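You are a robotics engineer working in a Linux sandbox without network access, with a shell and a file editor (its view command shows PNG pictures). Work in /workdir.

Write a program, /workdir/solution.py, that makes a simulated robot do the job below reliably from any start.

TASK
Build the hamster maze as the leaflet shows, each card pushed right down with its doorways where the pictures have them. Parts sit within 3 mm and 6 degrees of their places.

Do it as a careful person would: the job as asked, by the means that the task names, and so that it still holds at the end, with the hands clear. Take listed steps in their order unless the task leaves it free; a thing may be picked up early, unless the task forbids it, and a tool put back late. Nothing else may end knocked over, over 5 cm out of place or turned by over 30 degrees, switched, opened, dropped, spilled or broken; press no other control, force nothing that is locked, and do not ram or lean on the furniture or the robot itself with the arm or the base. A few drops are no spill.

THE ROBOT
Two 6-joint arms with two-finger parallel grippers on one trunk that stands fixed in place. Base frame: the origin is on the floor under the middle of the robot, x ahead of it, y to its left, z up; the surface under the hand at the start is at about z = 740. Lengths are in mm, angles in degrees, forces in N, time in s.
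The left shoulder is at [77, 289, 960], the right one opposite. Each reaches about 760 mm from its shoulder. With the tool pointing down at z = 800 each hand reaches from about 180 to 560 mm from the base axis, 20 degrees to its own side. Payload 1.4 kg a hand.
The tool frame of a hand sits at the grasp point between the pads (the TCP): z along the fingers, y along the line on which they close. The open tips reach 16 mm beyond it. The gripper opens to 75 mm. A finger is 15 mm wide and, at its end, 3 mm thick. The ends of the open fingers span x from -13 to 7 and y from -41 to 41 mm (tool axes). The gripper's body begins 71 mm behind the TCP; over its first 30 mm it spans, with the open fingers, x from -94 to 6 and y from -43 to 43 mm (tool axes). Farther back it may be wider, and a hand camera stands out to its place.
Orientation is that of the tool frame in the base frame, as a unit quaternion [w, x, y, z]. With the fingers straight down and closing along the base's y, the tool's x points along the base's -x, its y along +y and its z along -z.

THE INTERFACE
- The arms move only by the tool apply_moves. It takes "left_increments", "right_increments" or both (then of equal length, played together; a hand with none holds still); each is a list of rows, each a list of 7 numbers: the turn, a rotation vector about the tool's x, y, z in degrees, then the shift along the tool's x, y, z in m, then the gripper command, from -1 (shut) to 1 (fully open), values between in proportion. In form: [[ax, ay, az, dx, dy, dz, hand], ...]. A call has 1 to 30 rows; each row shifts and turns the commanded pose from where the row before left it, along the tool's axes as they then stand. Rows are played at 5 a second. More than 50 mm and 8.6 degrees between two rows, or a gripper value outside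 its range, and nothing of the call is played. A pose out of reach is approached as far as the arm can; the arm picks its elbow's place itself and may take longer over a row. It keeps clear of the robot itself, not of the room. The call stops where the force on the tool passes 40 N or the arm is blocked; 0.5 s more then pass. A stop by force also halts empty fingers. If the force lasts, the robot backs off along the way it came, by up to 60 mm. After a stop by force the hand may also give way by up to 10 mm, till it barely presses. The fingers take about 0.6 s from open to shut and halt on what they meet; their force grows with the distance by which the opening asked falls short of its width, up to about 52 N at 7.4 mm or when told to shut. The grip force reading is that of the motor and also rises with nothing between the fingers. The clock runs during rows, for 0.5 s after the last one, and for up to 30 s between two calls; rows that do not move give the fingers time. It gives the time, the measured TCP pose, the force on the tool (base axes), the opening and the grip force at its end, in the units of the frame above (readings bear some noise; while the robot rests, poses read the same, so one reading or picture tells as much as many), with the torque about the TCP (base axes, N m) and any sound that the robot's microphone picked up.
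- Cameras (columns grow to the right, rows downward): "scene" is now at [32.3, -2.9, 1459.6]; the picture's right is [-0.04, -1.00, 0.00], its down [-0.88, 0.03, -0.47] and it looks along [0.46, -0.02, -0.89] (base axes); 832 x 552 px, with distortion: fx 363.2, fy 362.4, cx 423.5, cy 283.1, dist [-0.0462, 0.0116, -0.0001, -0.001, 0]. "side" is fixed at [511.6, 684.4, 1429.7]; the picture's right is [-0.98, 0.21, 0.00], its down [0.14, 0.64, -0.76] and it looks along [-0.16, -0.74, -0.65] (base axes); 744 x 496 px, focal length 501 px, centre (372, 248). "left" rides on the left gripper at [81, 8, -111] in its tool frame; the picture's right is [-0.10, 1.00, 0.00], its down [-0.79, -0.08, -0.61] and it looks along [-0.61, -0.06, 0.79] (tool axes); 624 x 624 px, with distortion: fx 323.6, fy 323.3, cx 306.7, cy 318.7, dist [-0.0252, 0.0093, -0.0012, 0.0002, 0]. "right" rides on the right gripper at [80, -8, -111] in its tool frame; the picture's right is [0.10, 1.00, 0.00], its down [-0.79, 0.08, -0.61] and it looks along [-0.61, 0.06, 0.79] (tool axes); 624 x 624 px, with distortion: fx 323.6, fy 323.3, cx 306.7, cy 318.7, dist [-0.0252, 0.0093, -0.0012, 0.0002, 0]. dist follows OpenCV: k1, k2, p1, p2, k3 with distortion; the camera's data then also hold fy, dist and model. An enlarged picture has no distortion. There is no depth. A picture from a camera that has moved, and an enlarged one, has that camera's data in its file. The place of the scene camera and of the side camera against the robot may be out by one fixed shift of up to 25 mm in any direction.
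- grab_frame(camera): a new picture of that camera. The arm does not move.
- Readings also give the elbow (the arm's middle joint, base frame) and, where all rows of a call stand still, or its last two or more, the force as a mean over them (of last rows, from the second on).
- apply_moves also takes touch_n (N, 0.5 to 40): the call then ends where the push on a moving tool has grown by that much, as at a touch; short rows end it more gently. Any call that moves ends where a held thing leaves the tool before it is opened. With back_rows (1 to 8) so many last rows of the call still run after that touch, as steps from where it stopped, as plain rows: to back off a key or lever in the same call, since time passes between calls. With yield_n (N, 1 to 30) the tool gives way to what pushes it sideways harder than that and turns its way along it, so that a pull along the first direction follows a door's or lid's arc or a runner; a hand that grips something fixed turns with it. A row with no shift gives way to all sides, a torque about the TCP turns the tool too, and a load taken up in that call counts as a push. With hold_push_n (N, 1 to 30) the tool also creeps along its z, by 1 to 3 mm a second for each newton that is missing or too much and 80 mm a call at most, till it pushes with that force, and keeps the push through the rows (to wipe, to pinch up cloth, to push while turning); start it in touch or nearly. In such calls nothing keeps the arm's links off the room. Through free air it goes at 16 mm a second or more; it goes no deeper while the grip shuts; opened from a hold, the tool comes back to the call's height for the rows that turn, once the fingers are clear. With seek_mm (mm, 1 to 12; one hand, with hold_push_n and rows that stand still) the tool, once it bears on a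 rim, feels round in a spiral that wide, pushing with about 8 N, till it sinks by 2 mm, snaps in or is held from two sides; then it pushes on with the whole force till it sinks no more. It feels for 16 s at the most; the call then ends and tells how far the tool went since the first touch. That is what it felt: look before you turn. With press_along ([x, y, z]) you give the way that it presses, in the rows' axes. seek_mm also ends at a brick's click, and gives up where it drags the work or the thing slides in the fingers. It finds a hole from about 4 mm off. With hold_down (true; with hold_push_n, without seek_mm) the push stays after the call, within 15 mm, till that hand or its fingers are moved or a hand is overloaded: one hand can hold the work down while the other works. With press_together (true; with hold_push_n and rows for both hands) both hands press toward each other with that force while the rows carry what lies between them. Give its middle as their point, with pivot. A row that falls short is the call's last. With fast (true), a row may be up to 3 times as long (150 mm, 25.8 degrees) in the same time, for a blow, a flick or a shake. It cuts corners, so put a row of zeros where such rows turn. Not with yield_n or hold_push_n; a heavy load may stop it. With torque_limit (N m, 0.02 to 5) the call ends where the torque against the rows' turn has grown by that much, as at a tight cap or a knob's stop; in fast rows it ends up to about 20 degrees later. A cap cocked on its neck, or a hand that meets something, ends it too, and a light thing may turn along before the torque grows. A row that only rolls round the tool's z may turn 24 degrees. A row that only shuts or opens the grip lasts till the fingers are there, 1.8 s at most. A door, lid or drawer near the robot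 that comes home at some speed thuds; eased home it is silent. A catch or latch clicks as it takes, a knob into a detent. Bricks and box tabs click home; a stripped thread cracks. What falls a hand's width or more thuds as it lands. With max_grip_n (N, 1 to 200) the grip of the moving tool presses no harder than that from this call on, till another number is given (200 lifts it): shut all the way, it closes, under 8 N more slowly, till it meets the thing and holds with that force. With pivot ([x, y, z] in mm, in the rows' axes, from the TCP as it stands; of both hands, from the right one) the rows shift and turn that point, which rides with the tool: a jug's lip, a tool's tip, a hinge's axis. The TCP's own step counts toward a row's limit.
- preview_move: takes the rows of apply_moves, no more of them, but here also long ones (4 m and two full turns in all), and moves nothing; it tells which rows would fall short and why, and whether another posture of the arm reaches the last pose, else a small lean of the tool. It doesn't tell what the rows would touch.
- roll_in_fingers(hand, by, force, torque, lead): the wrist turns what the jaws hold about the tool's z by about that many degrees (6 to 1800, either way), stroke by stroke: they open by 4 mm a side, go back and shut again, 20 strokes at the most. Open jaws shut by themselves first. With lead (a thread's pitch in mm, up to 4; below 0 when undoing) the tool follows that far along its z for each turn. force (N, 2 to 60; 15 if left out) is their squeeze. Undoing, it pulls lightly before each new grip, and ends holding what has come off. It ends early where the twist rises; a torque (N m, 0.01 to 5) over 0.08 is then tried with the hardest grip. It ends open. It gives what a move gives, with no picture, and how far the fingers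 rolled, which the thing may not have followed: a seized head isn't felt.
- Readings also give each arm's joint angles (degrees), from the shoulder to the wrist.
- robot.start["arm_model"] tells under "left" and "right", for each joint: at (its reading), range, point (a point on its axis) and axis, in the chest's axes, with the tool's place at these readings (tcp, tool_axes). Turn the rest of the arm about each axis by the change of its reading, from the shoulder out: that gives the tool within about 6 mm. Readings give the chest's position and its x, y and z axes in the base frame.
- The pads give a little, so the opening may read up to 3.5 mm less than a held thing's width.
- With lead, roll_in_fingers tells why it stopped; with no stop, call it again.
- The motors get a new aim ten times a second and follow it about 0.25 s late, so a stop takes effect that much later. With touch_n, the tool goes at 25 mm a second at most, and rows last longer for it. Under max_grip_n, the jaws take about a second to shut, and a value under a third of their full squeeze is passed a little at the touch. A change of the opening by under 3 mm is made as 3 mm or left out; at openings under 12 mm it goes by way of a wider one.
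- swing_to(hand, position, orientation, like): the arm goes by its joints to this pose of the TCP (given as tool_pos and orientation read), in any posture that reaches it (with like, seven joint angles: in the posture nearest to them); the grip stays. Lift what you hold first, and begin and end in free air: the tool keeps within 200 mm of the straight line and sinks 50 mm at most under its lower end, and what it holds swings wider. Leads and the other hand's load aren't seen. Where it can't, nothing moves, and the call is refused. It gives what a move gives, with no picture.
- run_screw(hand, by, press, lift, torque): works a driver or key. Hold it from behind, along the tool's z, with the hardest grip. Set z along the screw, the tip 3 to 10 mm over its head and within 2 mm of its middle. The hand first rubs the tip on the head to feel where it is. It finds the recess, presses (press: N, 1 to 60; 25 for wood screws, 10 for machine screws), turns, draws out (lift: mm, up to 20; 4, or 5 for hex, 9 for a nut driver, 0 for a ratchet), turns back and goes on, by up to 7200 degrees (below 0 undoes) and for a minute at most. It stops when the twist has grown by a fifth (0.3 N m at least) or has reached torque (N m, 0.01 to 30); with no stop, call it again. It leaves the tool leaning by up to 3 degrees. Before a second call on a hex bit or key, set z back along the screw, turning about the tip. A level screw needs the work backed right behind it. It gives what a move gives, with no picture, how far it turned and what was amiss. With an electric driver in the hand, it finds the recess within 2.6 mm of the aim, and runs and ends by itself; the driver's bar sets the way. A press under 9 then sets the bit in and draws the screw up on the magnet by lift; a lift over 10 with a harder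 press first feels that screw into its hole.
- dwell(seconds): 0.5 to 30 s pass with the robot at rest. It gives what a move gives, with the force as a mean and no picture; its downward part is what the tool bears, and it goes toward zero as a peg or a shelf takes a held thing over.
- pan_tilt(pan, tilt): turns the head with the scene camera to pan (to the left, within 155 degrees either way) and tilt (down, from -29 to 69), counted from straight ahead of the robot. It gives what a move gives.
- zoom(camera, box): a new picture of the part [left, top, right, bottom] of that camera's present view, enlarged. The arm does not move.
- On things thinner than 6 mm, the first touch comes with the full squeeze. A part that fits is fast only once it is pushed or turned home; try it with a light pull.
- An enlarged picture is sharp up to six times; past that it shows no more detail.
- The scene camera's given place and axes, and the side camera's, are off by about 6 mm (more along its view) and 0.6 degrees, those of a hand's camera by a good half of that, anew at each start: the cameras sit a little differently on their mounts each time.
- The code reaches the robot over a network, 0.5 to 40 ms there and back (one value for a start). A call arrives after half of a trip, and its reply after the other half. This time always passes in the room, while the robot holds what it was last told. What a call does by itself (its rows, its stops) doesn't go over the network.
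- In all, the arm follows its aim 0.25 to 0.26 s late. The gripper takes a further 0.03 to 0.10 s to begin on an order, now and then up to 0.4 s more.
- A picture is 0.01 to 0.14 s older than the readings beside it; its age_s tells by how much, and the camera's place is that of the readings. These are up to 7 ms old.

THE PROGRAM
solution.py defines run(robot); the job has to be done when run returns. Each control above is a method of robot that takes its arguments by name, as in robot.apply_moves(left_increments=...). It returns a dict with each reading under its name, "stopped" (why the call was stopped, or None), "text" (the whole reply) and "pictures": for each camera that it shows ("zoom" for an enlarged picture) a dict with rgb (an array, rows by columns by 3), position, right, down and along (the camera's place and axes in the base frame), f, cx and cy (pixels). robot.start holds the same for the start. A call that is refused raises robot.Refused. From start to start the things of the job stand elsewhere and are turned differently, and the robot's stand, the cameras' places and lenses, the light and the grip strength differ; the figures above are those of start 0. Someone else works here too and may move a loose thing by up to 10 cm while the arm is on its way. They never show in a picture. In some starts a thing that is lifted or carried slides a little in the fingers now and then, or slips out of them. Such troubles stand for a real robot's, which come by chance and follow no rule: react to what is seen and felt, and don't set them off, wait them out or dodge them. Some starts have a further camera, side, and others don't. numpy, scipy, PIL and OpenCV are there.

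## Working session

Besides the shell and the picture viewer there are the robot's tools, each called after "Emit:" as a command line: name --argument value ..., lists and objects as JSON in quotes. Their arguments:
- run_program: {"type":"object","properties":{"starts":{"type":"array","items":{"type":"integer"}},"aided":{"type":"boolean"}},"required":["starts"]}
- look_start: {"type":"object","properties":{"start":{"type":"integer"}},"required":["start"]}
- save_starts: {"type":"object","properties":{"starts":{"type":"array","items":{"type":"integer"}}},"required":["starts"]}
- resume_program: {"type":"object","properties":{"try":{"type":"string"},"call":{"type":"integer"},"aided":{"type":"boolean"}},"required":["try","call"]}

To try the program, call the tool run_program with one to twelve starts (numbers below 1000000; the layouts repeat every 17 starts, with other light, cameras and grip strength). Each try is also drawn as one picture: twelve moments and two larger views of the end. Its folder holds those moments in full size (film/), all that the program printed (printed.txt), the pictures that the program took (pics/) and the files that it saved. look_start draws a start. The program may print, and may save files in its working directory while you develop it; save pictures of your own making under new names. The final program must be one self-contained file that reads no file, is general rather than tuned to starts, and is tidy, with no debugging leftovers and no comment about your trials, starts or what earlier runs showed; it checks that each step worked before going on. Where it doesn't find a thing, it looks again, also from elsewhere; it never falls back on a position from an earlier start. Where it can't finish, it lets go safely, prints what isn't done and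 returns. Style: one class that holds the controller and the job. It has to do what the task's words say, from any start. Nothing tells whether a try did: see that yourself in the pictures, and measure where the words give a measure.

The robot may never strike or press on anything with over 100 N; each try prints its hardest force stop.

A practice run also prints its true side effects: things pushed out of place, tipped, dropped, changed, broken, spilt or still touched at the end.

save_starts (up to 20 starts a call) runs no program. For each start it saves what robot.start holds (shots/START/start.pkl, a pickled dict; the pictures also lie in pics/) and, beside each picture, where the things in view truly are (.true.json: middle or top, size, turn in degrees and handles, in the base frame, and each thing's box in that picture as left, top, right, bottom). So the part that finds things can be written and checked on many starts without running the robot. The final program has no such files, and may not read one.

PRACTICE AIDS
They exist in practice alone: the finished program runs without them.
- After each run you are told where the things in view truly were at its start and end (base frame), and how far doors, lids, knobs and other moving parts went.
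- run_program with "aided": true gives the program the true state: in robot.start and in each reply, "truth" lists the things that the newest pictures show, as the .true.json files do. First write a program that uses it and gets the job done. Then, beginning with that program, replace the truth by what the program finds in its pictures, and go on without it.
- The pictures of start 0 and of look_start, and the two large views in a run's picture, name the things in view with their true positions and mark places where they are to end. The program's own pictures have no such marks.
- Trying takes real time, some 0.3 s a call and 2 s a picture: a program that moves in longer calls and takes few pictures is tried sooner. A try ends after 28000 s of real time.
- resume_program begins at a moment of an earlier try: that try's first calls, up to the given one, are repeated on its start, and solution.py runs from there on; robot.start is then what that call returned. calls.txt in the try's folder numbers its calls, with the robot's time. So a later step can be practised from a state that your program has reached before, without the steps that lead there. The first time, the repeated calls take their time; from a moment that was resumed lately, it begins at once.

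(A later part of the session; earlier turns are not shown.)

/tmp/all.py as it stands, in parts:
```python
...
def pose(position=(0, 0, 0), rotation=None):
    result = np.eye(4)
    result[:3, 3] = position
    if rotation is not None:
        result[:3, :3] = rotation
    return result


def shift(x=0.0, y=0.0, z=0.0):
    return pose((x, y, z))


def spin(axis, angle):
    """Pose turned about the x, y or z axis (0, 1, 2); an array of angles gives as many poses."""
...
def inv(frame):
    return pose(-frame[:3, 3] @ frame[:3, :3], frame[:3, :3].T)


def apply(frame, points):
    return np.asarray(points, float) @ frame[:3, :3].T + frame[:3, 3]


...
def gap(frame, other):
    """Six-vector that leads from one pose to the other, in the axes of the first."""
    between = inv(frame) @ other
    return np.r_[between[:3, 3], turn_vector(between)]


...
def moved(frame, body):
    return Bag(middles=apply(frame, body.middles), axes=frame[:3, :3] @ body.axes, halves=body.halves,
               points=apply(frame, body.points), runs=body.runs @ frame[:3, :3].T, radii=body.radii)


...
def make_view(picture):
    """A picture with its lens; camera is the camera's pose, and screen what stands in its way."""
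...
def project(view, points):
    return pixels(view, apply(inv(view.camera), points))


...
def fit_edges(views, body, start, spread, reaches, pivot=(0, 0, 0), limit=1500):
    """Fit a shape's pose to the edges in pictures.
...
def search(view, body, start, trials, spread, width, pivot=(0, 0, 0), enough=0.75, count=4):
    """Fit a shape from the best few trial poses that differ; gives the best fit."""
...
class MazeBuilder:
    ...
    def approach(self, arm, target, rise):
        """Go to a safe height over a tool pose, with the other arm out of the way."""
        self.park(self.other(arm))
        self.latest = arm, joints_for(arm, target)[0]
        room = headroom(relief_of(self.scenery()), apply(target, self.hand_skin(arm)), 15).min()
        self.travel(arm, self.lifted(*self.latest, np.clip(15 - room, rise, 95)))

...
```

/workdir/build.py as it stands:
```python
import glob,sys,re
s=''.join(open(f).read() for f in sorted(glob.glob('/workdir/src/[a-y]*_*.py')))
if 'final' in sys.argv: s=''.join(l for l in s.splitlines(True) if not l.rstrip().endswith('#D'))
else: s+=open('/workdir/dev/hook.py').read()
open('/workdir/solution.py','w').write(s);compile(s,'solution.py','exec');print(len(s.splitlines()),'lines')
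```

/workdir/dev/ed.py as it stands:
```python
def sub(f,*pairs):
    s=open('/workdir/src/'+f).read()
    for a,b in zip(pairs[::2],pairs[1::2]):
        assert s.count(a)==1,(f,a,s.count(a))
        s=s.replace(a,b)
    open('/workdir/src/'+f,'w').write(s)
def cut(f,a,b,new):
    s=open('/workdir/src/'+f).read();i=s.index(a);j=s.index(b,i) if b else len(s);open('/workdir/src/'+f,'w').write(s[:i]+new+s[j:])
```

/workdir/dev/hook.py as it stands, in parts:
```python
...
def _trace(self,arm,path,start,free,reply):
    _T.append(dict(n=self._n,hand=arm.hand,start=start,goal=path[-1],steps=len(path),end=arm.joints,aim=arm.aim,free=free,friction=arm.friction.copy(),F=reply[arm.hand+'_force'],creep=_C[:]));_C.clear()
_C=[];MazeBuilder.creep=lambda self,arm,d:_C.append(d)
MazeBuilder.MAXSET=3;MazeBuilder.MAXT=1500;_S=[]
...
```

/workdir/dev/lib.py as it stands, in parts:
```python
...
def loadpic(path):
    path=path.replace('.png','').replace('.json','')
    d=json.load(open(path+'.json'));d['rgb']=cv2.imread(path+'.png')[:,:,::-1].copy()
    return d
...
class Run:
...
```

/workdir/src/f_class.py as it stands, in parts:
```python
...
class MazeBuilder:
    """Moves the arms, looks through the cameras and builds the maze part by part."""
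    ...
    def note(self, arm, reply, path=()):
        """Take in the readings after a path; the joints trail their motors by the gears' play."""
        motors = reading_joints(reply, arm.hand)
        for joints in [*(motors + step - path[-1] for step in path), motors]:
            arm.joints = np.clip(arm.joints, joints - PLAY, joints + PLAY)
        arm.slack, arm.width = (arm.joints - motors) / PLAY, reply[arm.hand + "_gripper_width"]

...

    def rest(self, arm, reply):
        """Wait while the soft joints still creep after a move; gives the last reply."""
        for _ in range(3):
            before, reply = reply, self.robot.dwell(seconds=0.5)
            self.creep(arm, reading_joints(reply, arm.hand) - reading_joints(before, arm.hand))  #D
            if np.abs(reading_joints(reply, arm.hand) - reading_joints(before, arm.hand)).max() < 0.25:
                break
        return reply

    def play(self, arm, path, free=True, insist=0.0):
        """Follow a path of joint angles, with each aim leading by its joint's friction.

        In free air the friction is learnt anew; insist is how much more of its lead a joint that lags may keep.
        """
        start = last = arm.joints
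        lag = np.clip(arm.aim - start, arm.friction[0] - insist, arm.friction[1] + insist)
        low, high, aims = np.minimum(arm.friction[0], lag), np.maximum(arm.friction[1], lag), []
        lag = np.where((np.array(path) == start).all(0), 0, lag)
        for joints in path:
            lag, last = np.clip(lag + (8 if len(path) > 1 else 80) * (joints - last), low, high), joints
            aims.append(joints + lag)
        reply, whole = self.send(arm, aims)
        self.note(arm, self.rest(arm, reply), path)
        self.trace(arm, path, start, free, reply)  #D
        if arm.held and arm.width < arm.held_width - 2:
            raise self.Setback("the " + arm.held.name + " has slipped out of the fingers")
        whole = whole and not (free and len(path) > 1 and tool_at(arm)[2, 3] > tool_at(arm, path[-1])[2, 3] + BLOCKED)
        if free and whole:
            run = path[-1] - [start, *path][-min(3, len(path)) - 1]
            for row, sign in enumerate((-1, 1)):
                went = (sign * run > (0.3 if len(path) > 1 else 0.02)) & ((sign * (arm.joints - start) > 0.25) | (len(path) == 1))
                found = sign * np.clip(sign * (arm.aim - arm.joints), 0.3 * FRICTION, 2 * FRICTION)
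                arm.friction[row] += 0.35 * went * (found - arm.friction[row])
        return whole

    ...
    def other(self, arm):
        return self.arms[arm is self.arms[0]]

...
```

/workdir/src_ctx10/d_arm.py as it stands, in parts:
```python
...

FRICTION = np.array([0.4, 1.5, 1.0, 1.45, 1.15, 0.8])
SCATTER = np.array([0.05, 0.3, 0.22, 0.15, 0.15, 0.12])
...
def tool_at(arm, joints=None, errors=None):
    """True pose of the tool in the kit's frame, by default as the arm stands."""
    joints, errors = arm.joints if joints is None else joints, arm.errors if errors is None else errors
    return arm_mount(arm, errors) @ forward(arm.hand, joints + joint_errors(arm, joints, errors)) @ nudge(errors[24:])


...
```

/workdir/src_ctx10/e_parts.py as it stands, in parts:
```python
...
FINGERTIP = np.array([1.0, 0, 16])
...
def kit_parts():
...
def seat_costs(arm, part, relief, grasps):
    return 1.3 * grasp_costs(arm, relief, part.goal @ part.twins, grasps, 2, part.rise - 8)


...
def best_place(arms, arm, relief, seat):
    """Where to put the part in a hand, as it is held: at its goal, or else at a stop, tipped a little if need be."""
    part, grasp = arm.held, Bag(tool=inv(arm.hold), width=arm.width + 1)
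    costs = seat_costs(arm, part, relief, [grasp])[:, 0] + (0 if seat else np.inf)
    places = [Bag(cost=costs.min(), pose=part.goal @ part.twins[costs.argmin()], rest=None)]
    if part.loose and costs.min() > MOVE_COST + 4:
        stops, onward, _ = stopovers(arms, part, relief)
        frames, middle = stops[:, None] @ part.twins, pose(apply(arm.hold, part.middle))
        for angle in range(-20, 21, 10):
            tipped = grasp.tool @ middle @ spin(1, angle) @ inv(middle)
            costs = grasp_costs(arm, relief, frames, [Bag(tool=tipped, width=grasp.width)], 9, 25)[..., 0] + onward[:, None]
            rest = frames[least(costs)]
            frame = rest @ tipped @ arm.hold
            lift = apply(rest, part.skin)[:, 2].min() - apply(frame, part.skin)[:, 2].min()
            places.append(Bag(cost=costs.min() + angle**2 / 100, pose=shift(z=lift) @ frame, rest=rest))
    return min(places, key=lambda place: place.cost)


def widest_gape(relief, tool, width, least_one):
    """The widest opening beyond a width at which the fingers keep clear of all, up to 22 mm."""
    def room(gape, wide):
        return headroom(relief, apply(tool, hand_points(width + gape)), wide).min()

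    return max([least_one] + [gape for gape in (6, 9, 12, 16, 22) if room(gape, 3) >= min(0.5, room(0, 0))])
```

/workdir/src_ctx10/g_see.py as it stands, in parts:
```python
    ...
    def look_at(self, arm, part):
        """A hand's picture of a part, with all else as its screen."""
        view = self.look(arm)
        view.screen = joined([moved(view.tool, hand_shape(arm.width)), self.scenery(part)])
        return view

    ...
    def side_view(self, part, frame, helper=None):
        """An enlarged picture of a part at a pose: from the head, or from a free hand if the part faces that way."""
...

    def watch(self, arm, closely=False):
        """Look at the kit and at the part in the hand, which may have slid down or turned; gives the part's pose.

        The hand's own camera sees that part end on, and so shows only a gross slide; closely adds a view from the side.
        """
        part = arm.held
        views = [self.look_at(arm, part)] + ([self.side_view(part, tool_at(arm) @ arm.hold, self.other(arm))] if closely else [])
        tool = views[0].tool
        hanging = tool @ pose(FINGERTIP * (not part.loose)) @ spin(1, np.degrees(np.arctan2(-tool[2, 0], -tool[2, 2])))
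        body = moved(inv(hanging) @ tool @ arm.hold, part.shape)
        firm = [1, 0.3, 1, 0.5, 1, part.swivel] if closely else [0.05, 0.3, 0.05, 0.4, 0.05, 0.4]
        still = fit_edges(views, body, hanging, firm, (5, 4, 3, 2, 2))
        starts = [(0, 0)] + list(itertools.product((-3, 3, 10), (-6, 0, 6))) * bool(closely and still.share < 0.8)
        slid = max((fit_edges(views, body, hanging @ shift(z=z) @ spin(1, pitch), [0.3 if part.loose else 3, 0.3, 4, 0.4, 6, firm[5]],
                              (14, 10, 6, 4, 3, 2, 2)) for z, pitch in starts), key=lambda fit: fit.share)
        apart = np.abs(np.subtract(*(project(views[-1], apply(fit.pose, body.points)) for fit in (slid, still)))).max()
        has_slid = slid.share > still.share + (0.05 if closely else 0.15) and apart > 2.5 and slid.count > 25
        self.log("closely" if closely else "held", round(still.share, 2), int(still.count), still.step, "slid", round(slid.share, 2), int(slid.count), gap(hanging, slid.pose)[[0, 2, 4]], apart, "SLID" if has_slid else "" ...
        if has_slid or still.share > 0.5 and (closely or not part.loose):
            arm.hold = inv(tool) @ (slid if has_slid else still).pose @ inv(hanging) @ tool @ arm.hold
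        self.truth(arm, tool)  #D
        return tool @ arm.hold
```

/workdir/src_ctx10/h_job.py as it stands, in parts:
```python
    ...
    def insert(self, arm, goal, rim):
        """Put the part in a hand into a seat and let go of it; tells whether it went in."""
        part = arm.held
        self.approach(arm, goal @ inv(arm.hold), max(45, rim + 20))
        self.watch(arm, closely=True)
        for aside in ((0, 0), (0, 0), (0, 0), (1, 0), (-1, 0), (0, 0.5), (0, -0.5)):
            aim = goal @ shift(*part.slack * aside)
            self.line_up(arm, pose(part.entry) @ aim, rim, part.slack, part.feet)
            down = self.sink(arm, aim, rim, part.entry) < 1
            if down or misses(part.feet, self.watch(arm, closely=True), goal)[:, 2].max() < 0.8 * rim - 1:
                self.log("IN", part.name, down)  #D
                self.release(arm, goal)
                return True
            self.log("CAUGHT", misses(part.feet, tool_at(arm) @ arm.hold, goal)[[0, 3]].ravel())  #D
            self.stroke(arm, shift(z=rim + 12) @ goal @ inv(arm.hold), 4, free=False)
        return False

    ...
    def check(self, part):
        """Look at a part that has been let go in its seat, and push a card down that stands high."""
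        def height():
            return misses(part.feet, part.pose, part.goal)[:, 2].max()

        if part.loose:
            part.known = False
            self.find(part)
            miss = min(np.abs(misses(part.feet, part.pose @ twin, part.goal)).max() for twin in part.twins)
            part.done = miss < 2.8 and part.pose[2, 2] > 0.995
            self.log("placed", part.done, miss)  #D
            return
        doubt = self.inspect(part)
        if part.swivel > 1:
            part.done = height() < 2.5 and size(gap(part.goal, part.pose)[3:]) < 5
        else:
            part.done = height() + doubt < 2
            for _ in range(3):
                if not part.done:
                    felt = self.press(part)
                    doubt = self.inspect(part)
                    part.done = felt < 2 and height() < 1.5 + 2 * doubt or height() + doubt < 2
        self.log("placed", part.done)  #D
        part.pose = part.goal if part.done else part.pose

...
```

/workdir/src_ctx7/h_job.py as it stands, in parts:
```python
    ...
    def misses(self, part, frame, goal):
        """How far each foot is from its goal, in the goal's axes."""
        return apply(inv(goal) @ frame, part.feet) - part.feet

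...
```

```bash
cd /workdir && python3 - <<'E'
exec(open('dev/ed.py').read())
cut('f_class.py','    def rest(self, arm, reply):','    def play(self, arm, path','')
sub('f_class.py','''        self.note(arm, self.rest(arm, reply), path)
''','''        self.note(arm, self.robot.dwell(seconds=0.5), path)
''','''        """Follow a path of joint angles, with each aim leading by its joint's friction.
''','''        """Follow a path of joint angles, with each aim leading by its joint's friction, and wait till the joints rest.
''')
sub('d_arm.py','[0.4, 1.5, 1.0, 1.45, 1.15, 0.8]','[0.45, 1.35, 1.0, 1.3, 1.25, 0.85]')
s=open('src/g_see.py').read()
i=s.index('    def watch(self, arm, closely=False):')
s=s[:i]+'''    def watch(self, arm, closely=False):
        """Look at the kit and at the part in the hand, which may have slid down or turned; gives the part's pose.

        The hand's own camera sees a card end on, and so shows only a gross slide; closely adds a view from the side.
        The height of a loose part is left to the hand's camera, which tells it better.
        """
        part = arm.held
        view = self.look_at(arm, part)
        if closely:
            arm.hold = refit_hold([view, self.side_view(part, tool_at(arm) @ arm.hold, self.other(arm))], part, arm.hold)
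        if part.loose or not closely:
            arm.hold = refit_hold([view], part, arm.hold)
        self.truth(arm, view.tool)  #D
        return view.tool @ arm.hold
'''
open('src/g_see.py','w').write(s)
s=open('src/e_parts.py').read()
s=s.replace('''def widest_gape(''','''def refit_hold(views, part, hold):
    """How a carried part now sits in the fingers, from its hand's picture and perhaps one from the side."""
    tool, closely = views[0].tool, len(views) > 1
    hanging = tool @ pose(FINGERTIP * (not part.loose)) @ spin(1, np.degrees(np.arctan2(-tool[2, 0], -tool[2, 2])))
    body = moved(inv(hanging) @ tool @ hold, part.shape)
    firm = [1, 0.3, 1, 0.5, 1, part.swivel] if closely else [0.05, 0.3, 1.5 if part.loose else 0.05, 0.4, 0.05, 0.4]
    slack = [0.3 if part.loose and not closely else 3, 0.3, 4, 0.4, 6, firm[5]]
    still, starts = fit_edges(views, body, hanging, firm, (5, 4, 3, 2, 2)), [hanging]
    if closely and still.share < 0.8:
        starts += [hanging @ shift(x, 0, z) @ spin(1, pitch)
                   for x in ((-6, 0, 6) if part.loose else (0,)) for z in (-3, 3, 10) for pitch in (-6, 0, 6)]
    slid = max((fit_edges(views, body, start, slack, (14, 10, 6, 4, 3, 2, 2)) for start in starts), key=lambda fit: fit.share)
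    apart = np.abs(np.subtract(*(project(views[-1], apply(fit.pose, body.points)) for fit in (slid, still)))).max()
    has_slid = slid.share > still.share + (0.05 if closely else 0.15) and apart > 2.5 and slid.count > 25
    MazeBuilder.log(MazeBuilder, "closely" if closely else "held", round(still.share, 2), int(still.count), still.step, "slid", round(slid.share, 2), int(slid.count), gap(hanging, slid.pose)[[0, 2, 4]], apart, "SLID" if has_slid else "")  #D
    if has_slid or still.share > 0.5:
        return inv(tool) @ (slid if has_slid else still).pose @ inv(hanging) @ tool @ hold
    return hold


def widest_gape(''')
s=s.replace('''    costs = seat_costs(arm, part, relief, [grasp])[:, 0] + (0 if seat else np.inf)''','''    costs = seat_costs(arm, part, relief, [Bag(tool=shift(z=1) @ grasp.tool, width=grasp.width)])[:, 0] + (0 if seat else np.inf)''')
open('src/e_parts.py','w').write(s)
sub('h_job.py','''        self.watch(arm, closely=True)
        for aside''','''        self.watch(arm, closely=not part.loose)
        for aside''')
s=open('dev/hook.py').read()
s=s.replace(",creep=_C[:]));_C.clear()\n_C=[];MazeBuilder.creep=lambda self,arm,d:_C.append(d)","))")
open('dev/hook.py','w').write(s)
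E
cat > dev/t74.py <<'E'
exec(open('/workdir/dev/lib.py').read())
MazeBuilder.log=lambda s,*a:print('   ',*[round(float(x),2) if isinstance(x,float) else x for x in a])
import re
for a in sys.argv[1:]:
    s,n=a.split(':');n=int(n);d=[d for d in sorted(glob.glob('/workdir/runs/0[23]*_start'+s)) if glob.glob(d+'/log.txt') and int(d.split('/')[-1][:3])<36][-1]
    R=Run(d.split('/workdir/')[1]);k=[k for k in R.K if k['n']==n and k.get('side')][0];h=[q for q in R.K if q['n']<n and q['hand']==k['hand'] and not q.get('side')][-1]
    part=kit_parts()[h['held']];v=R.view(h['n']);v.tool=h['tool']
    side=make_view(loadpic(R.files[n]));side.camera=k['camera'];side.screen=Bag(**k['screen'])
    l=[l for l in open(d+'/log.txt') if l.split()[:3]==[str(n),'TRUE','held']][0];nxt=[q for q in R.K if q['n']>n][0]
    true=apply(h['tool']@nxt['hold'],part.middle)+np.array(re.search(r'\[(.*?)\]',l).group(1).split(),float)
    hold=h['hold'];print(a,part.name,'before',true-apply(v.tool@hold,part.middle),l.split(']')[1].strip())
    for views in ([v,side],[v]):
        hold=refit_hold(views,part,hold);print('   ->',true-apply(v.tool@hold,part.middle),np.degrees(np.arccos((v.tool@hold)[2,2])))
E
python3 dev/t74.py 127:244 127:262 127:277 127:305 38:116 41:173 47:107 50:165 127:475 54:192 39:140 51:51 50:58
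```

```text
127:244 right hurdle before [-0.85  6.53  2.04] tilt 5 est 0.42
    closely 0.43 81 [ 0.64 -0.24 -1.82  0.13  0.66 -0.28] slid 0.75 143 [-7.48 -0.74  4.87] 28.04 SLID
   -> [-1.02  0.12  0.72] 4.499440356957066
    held 0.62 59 [-0.   -0.03  0.22 -0.01  0.   -0.02] slid 0.63 60 [-0.03  0.08  0.39] 0.4 
   -> [-1.05  0.12  0.94] 4.5000008835869245
127:262 right hurdle before [-0.58  6.44  1.62] tilt 5 est 4.02
    closely 0.42 54 [ 0.85 -0.08  0.33 -0.02  0.24 -0.24] slid 0.82 91 [-7.03 -1.2   4.21] 24.63 SLID
   -> [-0.73  0.32 -0.07] 4.382346752364741
    held 0.67 39 [ 0.   -0.07  0.12  0.04  0.    0.05] slid 0.73 45 [ 0.01 -1.04  2.44] 2.59 
   -> [-0.81  0.31  0.05] 4.382842254031058
127:277 right hurdle before [0.05 6.72 0.1 ] tilt 0 est 0.35
    closely 0.43 35 [-0.01 -0.04  0.31  0.03  0.02 -0.01] slid 0.68 49 [-6.88  0.37 -0.39] 22.51 SLID
   -> [ 0.1  -0.23  0.51] 0.536468746002788
    held 0.39 14 [-0.   -0.04  0.08 -0.    0.    0.05] slid 0.4 14 [-0.01  0.14 -0.12] 0.13 
   -> [ 0.1  -0.23  0.51] 0.536468746002788
127:305 right hurdle before [ 0.03  7.18 -0.63] tilt 1 est 0.11
    closely 0.39 34 [ 0.13 -0.03  0.26  0.08 -0.45  0.15] slid 0.71 53 [-6.71  0.3  -1.2 ] 22.78 SLID
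   -> [-0.2   0.24 -0.19] 1.2974739320112394
    held 0.49 17 [-0.   -0.05  0.04 -0.   -0.    0.04] slid 0.49 17 [-0.01  0.14 -0.16] 0.19 
   -> [-0.2   0.24 -0.19] 1.2974739320112394
38:116 right hurdle before [ 0.17  0.85 -2.13] tilt 1 est 0.7
    closely 0.78 104 [ 0.31  0.01 -0.1   0.23  0.1   0.09] slid 0.74 93 [0.17 1.99 0.78] 4.25 
   -> [ 0.24  0.51 -2.21] 0.7001586612926857
    held 0.88 70 [ 0.    0.04 -0.04  0.11  0.    0.03] slid 0.91 72 [ 0.01 -0.07  0.07] 0.06 
   -> [ 0.23  0.51 -2.25] 0.797313732190249
41:173 right hurdle before [-0.11 -0.94 -2.37] tilt 1 est 0.46
    closely 0.6 51 [ 0.67  0.14  1.22 -0.15  0.11  0.1 ] slid 0.61 52 [0.68 1.61 0.23] 0.39 
   -> [ 0.09 -0.25 -1.15] 0.46066828872510235
    held 0.4 10 [-0.   -0.1  -0.76  0.02 -0.    0.04] slid 0.4 11 [-0.02 -0.18 -1.29] 0.91 
   -> [ 0.09 -0.25 -1.15] 0.46066828872510235
47:107 right hurdle before [0.48 1.12 0.64] tilt 0 est 0.43
    closely 0.9 146 [ 1.29  0.1  -1.   -0.13  0.03  0.06] slid 0.89 147 [ 1.34 -1.09 -0.06] 0.14 
   -> [ 0.36 -0.18 -0.36] 0.4264658835761631
    held 0.87 65 [ 0.    0.04 -0.24 -0.09 -0.    0.07] slid 0.87 65 [ 0.02 -0.11 -0.35] 0.31 
   -> [ 0.32 -0.18 -0.6 ] 0.3452780968572629
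50:165 left hurdle before [0.32 1.46 0.19] tilt 4 est 1.13
    closely 0.71 51 [ 1.17  0.09  0.08 -0.04  1.04  0.11] slid 0.78 57 [0.91 0.08 1.92] 0.86 
   -> [ 0.2  -0.02  0.23] 1.1289896447202632
    held 0.76 15 [-0.    0.06  0.17 -0.02 -0.   -0.03] slid 0.76 15 [-0.01  0.51 -0.66] 0.69 
   -> [ 0.14 -0.02  0.4 ] 1.1280949909865434
127:475 left hurdle before [ 0.06  0.3  -2.74] tilt 2 est 0.75
    closely 0.82 29 [ 0.75 -0.02  0.75 -0.01  0.29 -0.04] slid 0.86 29 [0.3  1.14 1.5 ] 1.57 
   -> [ 0.05 -0.5  -2.  ] 0.7542453115591028
    held 0.84 28 [ 0.   -0.03  0.34 -0.    0.   -0.02] slid 0.84 28 [-0.01  0.25  0.3 ] 0.24 
   -> [ 0.07 -0.5  -1.65] 0.7566712012715274
54:192 right hurdle before [0.51 1.27 0.3 ] tilt 0 est 0.22
    closely 0.84 88 [-1.36  0.02  0.23  0.02 -0.02 -0.04] slid 0.84 88 [-1.42  0.23  0.17] 0.14 
   -> [ 0.55 -0.09  0.53] 0.21577432114969575
    held 0.69 26 [-0.    0.01  0.02  0.01  0.    0.02] slid 0.69 26 [-0.01 -0.03  0.13] 0.1 
   -> [ 0.56 -0.09  0.55] 0.21056851889862643
39:140 right hurdle before [ 0.53  0.69 -0.63] tilt 0 est 0.37
    closely 0.87 136 [ 0.42 -0.    0.24  0.03  0.59  0.27] slid 0.87 137 [0.39 0.24 0.76] 0.16 
   -> [ 0.59  0.14 -0.26] 0.37201550900207314
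    held 0.83 72 [ 0.    0.04 -0.2  -0.04 -0.    0.05] slid 0.83 72 [ 0.02 -0.15 -0.26] 0.25 
   -> [ 0.55  0.14 -0.46] 0.40971337314462847
51:51 purple cup before [1.29 0.51 3.52] tilt 2 est 2.07
    closely 0.78 79 [ 0.68 -0.01 -0.92  0.2  -0.59  0.  ] slid 0.84 87 [ 0.96 -2.59 -1.5 ] 4.19 SLID
   -> [0.76 0.88 1.1 ] 2.262844296015813
    held 0.84 87 [ 0.   -0.01 -0.11  0.09 -0.    0.  ] slid 0.84 87 [ 0.01 -0.14 -0.05] 0.04 
   -> [0.74 0.86 0.99] 2.2349358822994874
50:58 purple cup before [ 1.79 -1.52 -0.91] tilt 5 est 5.34
    closely 0.35 30 [ 0.09 -0.05  0.07  0.01 -0.06  0.03] slid 0.64 63 [-0.97  1.74 -5.96] 10.86 SLID
   -> [-0.1   0.34 -0.19] 6.091270284966092
    held 0.62 56 [-0.    0.   -0.   -0.04 -0.   -0.  ] slid 0.59 53 [-0.03  0.2  -0.71] 0.55 
   -> [-0.11  0.33 -0.19] 6.094317659153916
```

```bash
cd /workdir && python3 - <<'E'
exec(open('dev/ed.py').read())
sub('h_job.py','''        self.watch(arm, closely=not part.loose)
        for aside''','''        self.watch(arm, closely=True)
        for aside''',
'''            miss = min(np.abs(misses(part.feet, part.pose @ twin, part.goal)).max() for twin in part.twins)
            part.done = miss < 2.8 and part.pose[2, 2] > 0.995
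            self.log("placed", part.done, miss)  #D
''','''            allowed = [*np.minimum(part.slack + 0.6, 2.5), 2]
            miss = min(np.abs(misses(part.feet, part.pose @ twin, part.goal) / allowed).max() for twin in part.twins)
            part.done = miss < 1 and part.pose[2, 2] > 0.995
            self.log("placed", part.done, miss, part.pose[:3, 3] - part.goal[:3, 3])  #D
''')
E
for s in 51 35 36 54 38 39 40 41 127 77 44 45 46 47 48 49 50; do ./L $s | awk '$2=="examine"{e=$0} $2=="placed" && NF>3{print e}' | cut -c1-150; done
```

```text
 64 examine purple cup [62. -93. 17.] 0.77 67 0.33 [60.8 -93.23 17.] [0. 0. 1.] [(0.75, 0), (0.5, 88), (0.45, 180), (0.41, 88)]
 146 examine right hurdle [0. -93. 15.] 0.94 120 0.67 [-0.71 -93.82 15.] [0. 0. 1.] [(1.06, 0), (0.81, 180), (0.76, 14), (0.68, 167)]
 263 examine left hurdle [0. 93. 15.] 0.88 121 0.88 [0.32 93.65 15.] [0. 0. 1.] [(1.06, 0), (0.88, 180), (0.63, 170), (0.52, 113)]
 64 examine purple cup [62. -93. 17.] 0.74 65 0.31 [63.5 -93.25 17.] [0. 0. 1.] [(0.72, 0), (0.56, 180), (0.49, 88), (0.46, 88)]
 121 examine right hurdle [0. -93. 15.] 0.97 128 0.93 [-0.63 -92.52 15.] [-0. 0. 1.] [(1.16, 0), (0.86, 180), (0.77, 14), (0.7, 167)]
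 205 examine left hurdle [0. 93. 15.] 0.97 123 0.93 [-0.84 93.67 15.] [0. 0. 1.] [(1.16, 0), (0.86, 180), (0.81, 13), (0.73, 168)]
 66 examine purple cup [62. -93. 17.] 0.8 72 0.4 [62.65 -93.94 17.] [0. 0. 1.] [(0.81, 0), (0.51, 180), (0.51, 88), (0.44, 88)]
 163 examine right hurdle [0.29 -92.84 15.] 0.96 104 0.92 [0.57 -93.14 15.] [-0. 0. 1.] [(1.14, 0), (0.95, 9), (0.82, 45), (0.82, 180)]
 219 examine left hurdle [0. 93. 15.] 0.98 109 0.96 [-0.61 93.68 15.] [0. 0. 1.] [(1.17, 0), (0.79, 180), (0.62, 38), (0.59, 159)]
 213 examine right hurdle [0. -93. 15.] 0.98 136 0.94 [0.64 -92.45 15.] [0. 0. 1.] [(1.18, 0), (0.84, 180), (0.64, 90), (0.62, 175)]
 260 examine left hurdle [0. 93. 15.] 0.98 124 0.9 [-0.7 93.73 15.] [0. 0. 1.] [(1.17, 0), (0.97, 180), (0.85, 13), (0.74, 167)]
 302 examine purple cup [62. -93. 17.] 0.76 69 0.29 [60.87 -93.23 17.] [0. 0. 1.] [(0.74, 0), (0.48, 88), (0.44, 135), (0.44, 180)]
 64 examine purple cup [62. -93. 17.] 0.76 68 0.3 [62.55 -93.73 17.] [0. 0. 1.] [(0.74, 0), (0.48, 88), (0.46, 180), (0.46, 88)]
 133 examine right hurdle [0. -93. 15.] 0.96 136 0.85 [0.37 -93.48 15.] [0. 0. 1.] [(1.14, 0), (0.95, 180), (0.55, 90), (0.34, 41)]
 190 examine left hurdle [0. 93. 15.] 0.89 99 0.92 [-0.63 93.6 15.] [0. 0. 1.] [(1.07, 0), (0.82, 180), (0.73, 90), (0.66, 90)]
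 65 examine purple cup [62. -93. 17.] 0.9 78 0.73 [63.2 -93.7 17.] [0. 0. 1.] [(1.0, 0), (0.67, 180), (0.6, 88), (0.56, 88)]
 159 examine right hurdle [-0.87 -92.1 15.] 0.88 134 0.54 [-0.44 -92.42 15.] [0. 0. 1.] [(0.97, 0), (0.87, 180), (0.78, 6), (0.55, 39)]
 298 examine left hurdle [0. 93. 15.] 0.98 130 0.94 [-0.77 92.47 15.] [-0. -0. 1.] [(1.18, 0), (0.86, 180), (0.73, 168), (0.59, 13)]
 132 examine purple cup [62. -93. 17.] 0.92 82 0.96 [63.49 -93.3 17.] [-0. 0. 1.] [(1.09, 0), (0.78, 180), (0.63, 88), (0.62, 88)]
 186 examine right hurdle [-0.47 -92.22 15.] 0.88 103 1.0 [-0.21 -92.68 15.] [0. 0. 1.] [(1.09, 0), (0.87, 180), (0.79, 40), (0.68, 134)]
 233 examine left hurdle [0. 93. 15.] 0.93 132 0.92 [-0.43 93.28 15.] [0. 0. 1.] [(1.13, 0), (0.96, 180), (0.8, 7), (0.71, 166)]
 64 examine purple cup [62. -93. 17.] 0.7 58 0.27 [62.08 -94.15 17.] [0. 0. 1.] [(0.66, 0), (0.5, 180), (0.4, 88), (0.38, 88)]
 180 examine right hurdle [0. -93. 15.] 0.94 119 0.93 [-0.54 -93.8 15.] [-0. 0. 1.] [(1.13, 0), (0.88, 180), (0.78, 13), (0.67, 166)]
 224 examine left hurdle [0. 93. 15.] 0.96 123 0.92 [-0.85 93.66 15.] [0. 0. 1.] [(1.16, 0), (0.9, 180), (0.83, 12), (0.74, 168)]
 95 examine purple cup [62. -93. 17.] 0.74 69 0.41 [61.8 -91.7 17.] [0. 0. 1.] [(0.75, 0), (0.49, 180), (0.49, 88), (0.46, 88)]
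 218 examine right hurdle [-1.28 -95.87 19.45] 0.64 98 0.87 [0.05 -96.08 15.] [0. 0. 1.] [(0.83, 0), (0.8, 180), (0.51, 90), (0.48, 90)]
 423 examine right hurdle [0. -93. 15.] 0.97 138 0.94 [-0.03 -93.43 15.] [0. 0. 1.] [(1.18, 0), (0.91, 180), (0.73, 158), (0.6, 38)]
 502 examine left hurdle [0. 93. 15.] 0.96 153 0.93 [-0.34 92.99 15.] [0. 0. 1.] [(1.17, 0), (0.88, 180), (0.69, 165), (0.61, 15)]
 67 examine purple cup [62. -93. 17.] 0.94 81 0.41 [62.17 -91.75 17.] [0. 0. 1.] [(0.94, 0), (0.6, 180), (0.46, 88), (0.44, 88)]
 175 examine right hurdle [0.47 -92.58 15.] 0.98 106 0.77 [0.68 -92.55 15.] [0. 0. 1.] [(1.11, 0), (0.89, 13), (0.75, 16), (0.62, 43)]
 295 examine left hurdle [0. 93. 15.] 0.93 144 0.44 [0.42 93.38 15.] [-0. -0. 1.] [(0.99, 0), (0.81, 180), (0.64, 34), (0.53, 146)]
 94 examine purple cup [62. -93. 17.] 0.77 73 0.55 [62.03 -93.56 17.] [-0. 0. 1.] [(0.82, 0), (0.61, 180), (0.52, 88), (0.47, 134)]
 154 examine right hurdle [0. -93. 15.] 0.94 125 0.94 [-0.46 -92.45 15.] [0. 0. 1.] [(1.14, 0), (0.91, 180), (0.64, 90), (0.6, 137)]
 277 examine left hurdle [0. 93. 15.] 0.98 130 0.92 [-0.89 92.47 15.] [0. 0. 1.] [(1.17, 0), (0.88, 180), (0.71, 176), (0.62, 37)]
 106 examine purple cup [62. -93. 17.] 0.82 71 0.4 [61.1 -92.87 17.] [0. 0. 1.] [(0.82, 0), (0.52, 88), (0.46, 88), (0.46, 180)]
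 156 examine right hurdle [-0.68 -92.49 15.] 0.95 111 1.0 [-0.42 -92.45 15.] [0. 0. 1.] [(1.16, 0), (0.89, 9), (0.89, 180), (0.83, 143)]
 211 examine left hurdle [0. 93. 15.] 0.9 114 0.52 [-0.58 93.15 15.] [0. 0. 1.] [(0.97, 0), (0.81, 180), (0.67, 33), (0.56, 147)]
 130 examine purple cup [62. -93. 17.] 0.84 79 0.7 [63.06 -93.49 17.] [0. 0. 1.] [(0.94, 0), (0.65, 180), (0.6, 88), (0.57, 88)]
 260 examine right hurdle [0. -93. 15.] 0.91 125 1.0 [0.27 -93.28 15.] [-0. -0. 1.] [(1.13, 0), (0.9, 180), (0.71, 22), (0.5, 50)]
 330 examine left hurdle [0. 93. 15.] 0.9 119 0.72 [-0.78 92.94 15.] [-0. 0. 1.] [(1.03, 0), (0.82, 180), (0.58, 167), (0.52, 39)]
 60 examine purple cup [62. -93. 17.] 0.78 71 0.83 [62.51 -94.11 17.] [0. 0. 1.] [(0.92, 0), (0.74, 180), (0.6, 88), (0.6, 136)]
 128 examine right hurdle [0. -93. 15.] 0.96 127 0.91 [-0.85 -92.96 15.] [0. 0. 1.] [(1.15, 0), (0.96, 180), (0.72, 168), (0.61, 13)]
 176 examine left hurdle [0. 93. 15.] 0.96 122 0.92 [-0.57 93.64 15.] [0. 0. 1.] [(1.15, 0), (0.95, 180), (0.72, 167), (0.6, 32)]
 85 examine purple cup [62. -93. 17.] 0.74 69 0.64 [60.97 -92.3 17.] [0. 0. 1.] [(0.82, 0), (0.61, 180), (0.6, 88), (0.49, 88)]
 170 examine right hurdle [0. -93. 15.] 0.88 131 0.54 [0.28 -93.13 15.] [0. 0. 1.] [(0.97, 0), (0.79, 180), (0.71, 158), (0.43, 90)]
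 238 examine left hurdle [0. 93. 15.] 0.98 129 0.8 [-0.58 93.37 15.] [0. -0. 1.] [(1.13, 0), (0.89, 180), (0.73, 166), (0.6, 90)]
 61 examine purple cup [62. -93. 17.] 0.81 75 0.66 [61.46 -92.58 17.] [0. 0. 1.] [(0.89, 0), (0.6, 180), (0.51, 88), (0.47, 135)]
 209 examine right hurdle [0. -93. 15.] 0.92 122 0.93 [-0.67 -93.14 15.] [-0. -0. 1.] [(1.12, 0), (0.91, 180), (0.74, 54), (0.46, 166)]
 300 examine left hurdle [0. 93. 15.] 0.88 112 0.7 [-0.55 93.51 15.] [-0. -0. 1.] [(1.01, 0), (0.81, 180), (0.64, 16), (0.59, 165)]
 75 examine purple cup [62. -93. 17.] 0.79 74 0.4 [62.25 -94.32 17.] [0. 0. 1.] [(0.8, 0), (0.61, 180), (0.54, 88), (0.53, 88)]
 121 examine right hurdle [0. -93. 15.] 0.87 133 0.85 [-0.28 -92.32 15.] [0. 0. 1.] [(1.05, 0), (0.88, 180), (0.6, 90), (0.54, 15)]
 180 examine left hurdle [0. 93. 15.] 0.93 124 0.68 [-0.69 93.32 15.] [-0. -0. 1.] [(1.06, 0), (0.76, 180), (0.7, 13), (0.59, 167)]
```

```bash
cd /workdir && cat dev/mk.py dev/cards.py; cat > dev/forced.py <<'E'
MazeBuilder.MAXT=3300;MazeBuilder.MAXSET=15;MazeBuilder.STEPS=range(1,9)
_ins=MazeBuilder.insert;_seen=set();_insp=MazeBuilder.inspect;_seen2=set()
def _insert(self,arm,goal,rim):
    p=arm.held
    if p.name in('blue card','white card','red gate','flag') and p.name not in _seen:
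        _seen.add(p.name);self.approach(arm,goal@inv(arm.hold),max(45,rim+20));self.log('FORCED put back');p.known=False;return False
    return _ins(self,arm,goal,rim)
def _inspect(self,part):
    d=_insp(self,part)
    if part.name in('yellow card','pink card','green gate') and part.name not in _seen2:
        _seen2.add(part.name);self.log('FORCED press');return 3
    return d
MazeBuilder.insert=_insert;MazeBuilder.inspect=_inspect
E
python3 dev/mk.py dev/forced.py
```

```text
import sys,subprocess
subprocess.run(['python3','/workdir/build.py'])
s=open('/workdir/solution.py').read()+''.join(open(f).read() for f in sys.argv[1:])
open('/workdir/solution.py','w').write(s);compile(s,'s','exec')
MazeBuilder.STEPS=range(1,9);MazeBuilder.MAXT=2400
2049 lines
```

Emit:
run_program --starts '[52,57]' --aided true

```text
start 52: the program ran to its end; ended at 1294 s after 984 calls; force stops 0; side effects: none; picture: runs/038_start52/film.png
truly, at the start (base frame, mm): striped hurdle middle [361.0, 447.0, 766.0], turned -127.0 degrees; striped hurdle middle [499.0, 442.0, 766.0], turned 37.0 degrees; purple treat cup middle [424.0, 406.0, 768.0], turned 125.0 degrees; blue maze card middle [388.0, 250.0, 785.0], turned 0.0 degrees; yellow maze card middle [388.0, 312.0, 785.0], turned 0.0 degrees; pink maze card middle [408.0, -172.0, 785.0], turned 0.0 degrees; white maze card middle [408.0, -224.0, 785.0], turned 0.0 degrees; orange maze card middle [408.0, -120.0, 785.0], turned 0.0 degrees; green start gate middle [448.0, -285.0, 795.0], turned -90.0 degrees; red goal gate middle [373.0, -285.0, 795.0], turned -90.0 degrees; black maze flag middle [473.0, 386.0, 814.0], turned -90.0 degrees
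truly, at the end (base frame, mm): striped hurdle middle [361.0, 447.0, 766.0], turned -127.0 degrees; striped hurdle middle [499.0, 442.0, 766.0], turned 37.0 degrees; purple treat cup middle [424.0, 406.0, 768.0], turned 125.0 degrees; blue maze card middle [342.0, 60.0, 791.0], turned -90.0 degrees; yellow maze card middle [404.0, 60.0, 791.0], turned -90.0 degrees; pink maze card middle [373.0, 122.0, 791.0], turned 0.0 degrees; white maze card middle [373.0, 61.0, 791.0], turned 0.0 degrees; orange maze card middle [373.0, -2.0, 791.0], turned 0.0 degrees; green start gate middle [274.0, 153.0, 801.0], turned -90.0 degrees; red goal gate middle [472.0, -33.0, 801.0], turned -90.0 degrees; black maze flag middle [479.0, 11.0, 820.0], turned -87.0 degrees
Not in place: purple cup, right hurdle, left hurdle
real 1956 cpu 86 {'apply_moves': 969, 'dwell': 590, 'grab_frame': 156, 'pan_tilt': 38, 'zoom': 32, 'swing_to': 92}

start 57: the program ran to its end; ended at 1481 s after 1153 calls; force stops 0; side effects: none; picture: runs/038_start57/film.png
truly, at the start (base frame, mm): striped hurdle middle [455.0, 425.0, 766.0], turned -56.0 degrees; striped hurdle middle [492.0, 491.0, 766.0], turned 157.0 degrees; purple treat cup middle [300.0, 469.0, 755.0], turned 88.0 degrees; blue maze card middle [488.0, 300.0, 785.0], turned 0.0 degrees; yellow maze card middle [488.0, 362.0, 785.0], turned 0.0 degrees; pink maze card middle [508.0, -122.0, 785.0], turned 0.0 degrees; white maze card middle [508.0, -174.0, 785.0], turned 0.0 degrees; orange maze card middle [508.0, -70.0, 785.0], turned 0.0 degrees; green start gate middle [548.0, -235.0, 795.0], turned -90.0 degrees; red goal gate middle [473.0, -235.0, 795.0], turned -90.0 degrees; black maze flag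 middle [573.0, 437.0, 814.0], turned -90.0 degrees
truly, at the end (base frame, mm): striped hurdle middle [455.0, 425.0, 766.0], turned -56.0 degrees; striped hurdle middle [492.0, 491.0, 766.0], turned 157.0 degrees; purple treat cup middle [300.0, 469.0, 755.0], turned 88.0 degrees; blue maze card middle [442.0, 110.0, 791.0], turned -90.0 degrees; yellow maze card middle [504.0, 110.0, 791.0], turned -90.0 degrees; pink maze card middle [473.0, 172.0, 791.0], turned 0.0 degrees; white maze card middle [473.0, 110.0, 791.0], turned 0.0 degrees; orange maze card middle [473.0, 48.0, 791.0], turned 0.0 degrees; green start gate middle [375.0, 204.0, 801.0], turned -90.0 degrees; red goal gate middle [571.0, 17.0, 801.0], turned -90.0 degrees; black maze flag middle [577.0, 60.0, 820.0], turned -91.0 degrees
Not in place: purple cup, right hurdle, left hurdle
real 2267 cpu 158 {'apply_moves': 1017, 'dwell': 647, 'grab_frame': 193, 'pan_tilt': 35, 'zoom': 70, 'swing_to': 155}
```

```bash
cd /workdir; ./Q 52; ./Q 57; for s in 52 57; do ./L $s | grep "FORCED\|standing?\|pressed\|inspect" | cut -c1-130; done
```

```text
22 blue card left 1.4 C@66 IN
   !!  89 SETBACK the blue card has not gone into its seat

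96 blue card left 3.0 IN True 
160 yellow card left 1.7 IN p-0.75 True 
241 pink card right 5.2 IN p-0.79 True 
341 white card right 2.1 C@391 IN
   !!  414 SETBACK the white card has not gone into its seat

421 white card right 5.8 IN True 
482 orange card right 1.7 IN True 
542 green gate right 3.8 IN p-0.63 True 
638 red gate right 4.5 SLID@690 C@690 C@711 C@732 C@750 C@768 C@789 C@807
   !!  809 SETBACK the red gate will not go back into its rack
 IN True 
857 flag left 4.5 IN
   !!  911 SETBACK the flag has not gone into its seat

915 flag left 10.3 IN True 

21 blue card left 1.7 IN
   !!  70 SETBACK the blue card has not gone into its seat

77 blue card left 2.7 IN True 
147 yellow card left 2.0 SLID@183 IN p-1.22 True 
242 pink card left 7.8 IN p-0.88 True 
338 white card right 8.2 C@391 C@407 C@423 C@442 C@465 C@484 C@515
   !!  517 SETBACK the white card will not go back into its rack
 SLID@529 IN True 
576 orange card right 4.5 IN True 
642 green gate right 10.8 IN p-0.62 True 
737 red gate right 10.6 C@796 C@821 C@839 SLID@846 C@862 C@885 C@906 C@924
   !!  926 SETBACK the red gate will not go back into its rack
 IN True 
976 flag left 15.1 C@1039 SLID@1062 IN(high)
   !! 1067 SETBACK the flag has not gone into its seat

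1071 flag left 17.3 SLID@1111 IN True 
 43 FORCED put back
 96 standing? 0.95 196.0 [-1.31 -0.38 -0.09 0.1 0.01 -0.1]
 160 inspect left 0.97 245 [0.59 0.22 -0.17 0.15 -0.04 0.] [0.09 0.17 0.19 0.21 0.11 0.12]
 217 inspect left 0.92 176 [0.39 0.03 -0. 0.1 0.02 -0.] [0.11 0.3 0.15 0.42 0.09 0.17]
 217 FORCED press
 235 pressed -0.75
 241 inspect left 0.92 175 [0.42 -0.03 -0.01 0.18 0.02 0.] [0.11 0.3 0.15 0.42 0.09 0.17]
 314 inspect right 0.91 146 [0.6 0.18 0.07 0.26 -0.03 0.03] [0.15 0.29 0.21 0.39 0.12 0.19]
 314 FORCED press
 334 pressed -0.79
 341 inspect right 0.89 141 [0.6 0.16 0.1 0.25 -0.04 0.03] [0.14 0.3 0.21 0.4 0.12 0.19]
 365 FORCED put back
 421 standing? 0.9 128.13 [0.56 0.17 -0.05 -0.15 0.1 0.28]
 482 inspect right 0.91 140 [-0.53 0.02 0.28 0.32 -0. 0.02] [0.18 0.33 0.24 0.41 0.12 0.18]
 542 inspect right 0.96 104 [0.01 0. 0.02 0.23 -0.01 0.] [0.26 0.37 0.25 0.5 0.13 0.2]
 608 inspect left 0.85 91 [0.09 -0.15 -0.18 0.11 0.09 0.03] [0.4 0.12 0.19 0.1 0.36 0.15]
 608 FORCED press
 626 pressed -0.63
 638 inspect left 0.83 88 [0.12 -0.11 -0.31 0.14 0.07 0.02] [0.41 0.12 0.2 0.1 0.36 0.15]
 663 FORCED put back
 857 inspect right 0.86 67 [-0.15 0.03 -0.15 -0.03 -0.03 -0.] [0.41 0.36 0.27 0.3 0.36 0.19]
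 881 FORCED put back
 915 standing? 0.95 116.0 [0.24 0.06 -0.1 -0.35 -0.09 -1.34]
 982 inspect left 0.85 178 [1.05 -0.09 -0.46 -0.42 0.08 3.14] [0.27 0.83 0.19 0.45 0.15 0.46]
 44 FORCED put back
 77 standing? 0.94 201.53 [2.74 -0.41 0.01 -0.31 0.11 -0.22]
 147 inspect left 0.9 182 [-0.08 0.28 -0.1 -0.08 0.03 -0.03] [0.11 0.28 0.17 0.43 0.09 0.15]
 215 inspect left 0.95 187 [0.04 0.17 -0.05 -0.02 0.04 -0.03] [0.11 0.28 0.16 0.41 0.09 0.15]
 215 FORCED press
 236 pressed -1.22
 242 inspect left 0.94 186 [0.05 0.14 -0.01 0.06 0.03 -0.04] [0.1 0.28 0.16 0.41 0.09 0.16]
 316 inspect left 0.91 108 [-0.08 0.03 0.03 -0.19 -0.14 -0.01] [0.22 0.35 0.26 0.5 0.13 0.2]
 316 FORCED press
 332 pressed -0.88
 338 inspect left 0.9 107 [-0.06 0.06 0.09 -0.29 -0.14 -0.] [0.23 0.35 0.26 0.5 0.13 0.2]
 364 FORCED put back
 576 inspect right 0.86 139 [0.54 0.08 0.31 0.36 0.01 0.02] [0.17 0.32 0.24 0.41 0.13 0.18]
 642 inspect right 0.95 106 [0.32 0.05 0.22 0.14 0.1 0.] [0.23 0.37 0.28 0.54 0.14 0.2]
 706 inspect left 0.92 89 [-0.09 0.6 0.07 0.29 -0.05 -0.04] [0.42 0.17 0.22 0.13 0.37 0.17]
 706 FORCED press
 725 pressed -0.62
 737 inspect left 0.88 94 [-0.13 0.58 0.27 0.33 0.03 -0.03] [0.42 0.17 0.21 0.11 0.37 0.17]
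 760 FORCED put back
 976 inspect right 0.87 67 [-0.41 0.04 -0.19 -0.09 0.17 -0.02] [0.43 0.36 0.29 0.32 0.36 0.19]
1011 FORCED put back
1071 standing? 0.94 114.2 [-0.15 0.12 -0.81 -1.45 0.6 -0.82]
1151 inspect left 0.83 174 [0.93 -0.11 -0.29 0. 1.19 -0.06] [0.24 0.79 0.23 0.46 0.16 0.48]
```

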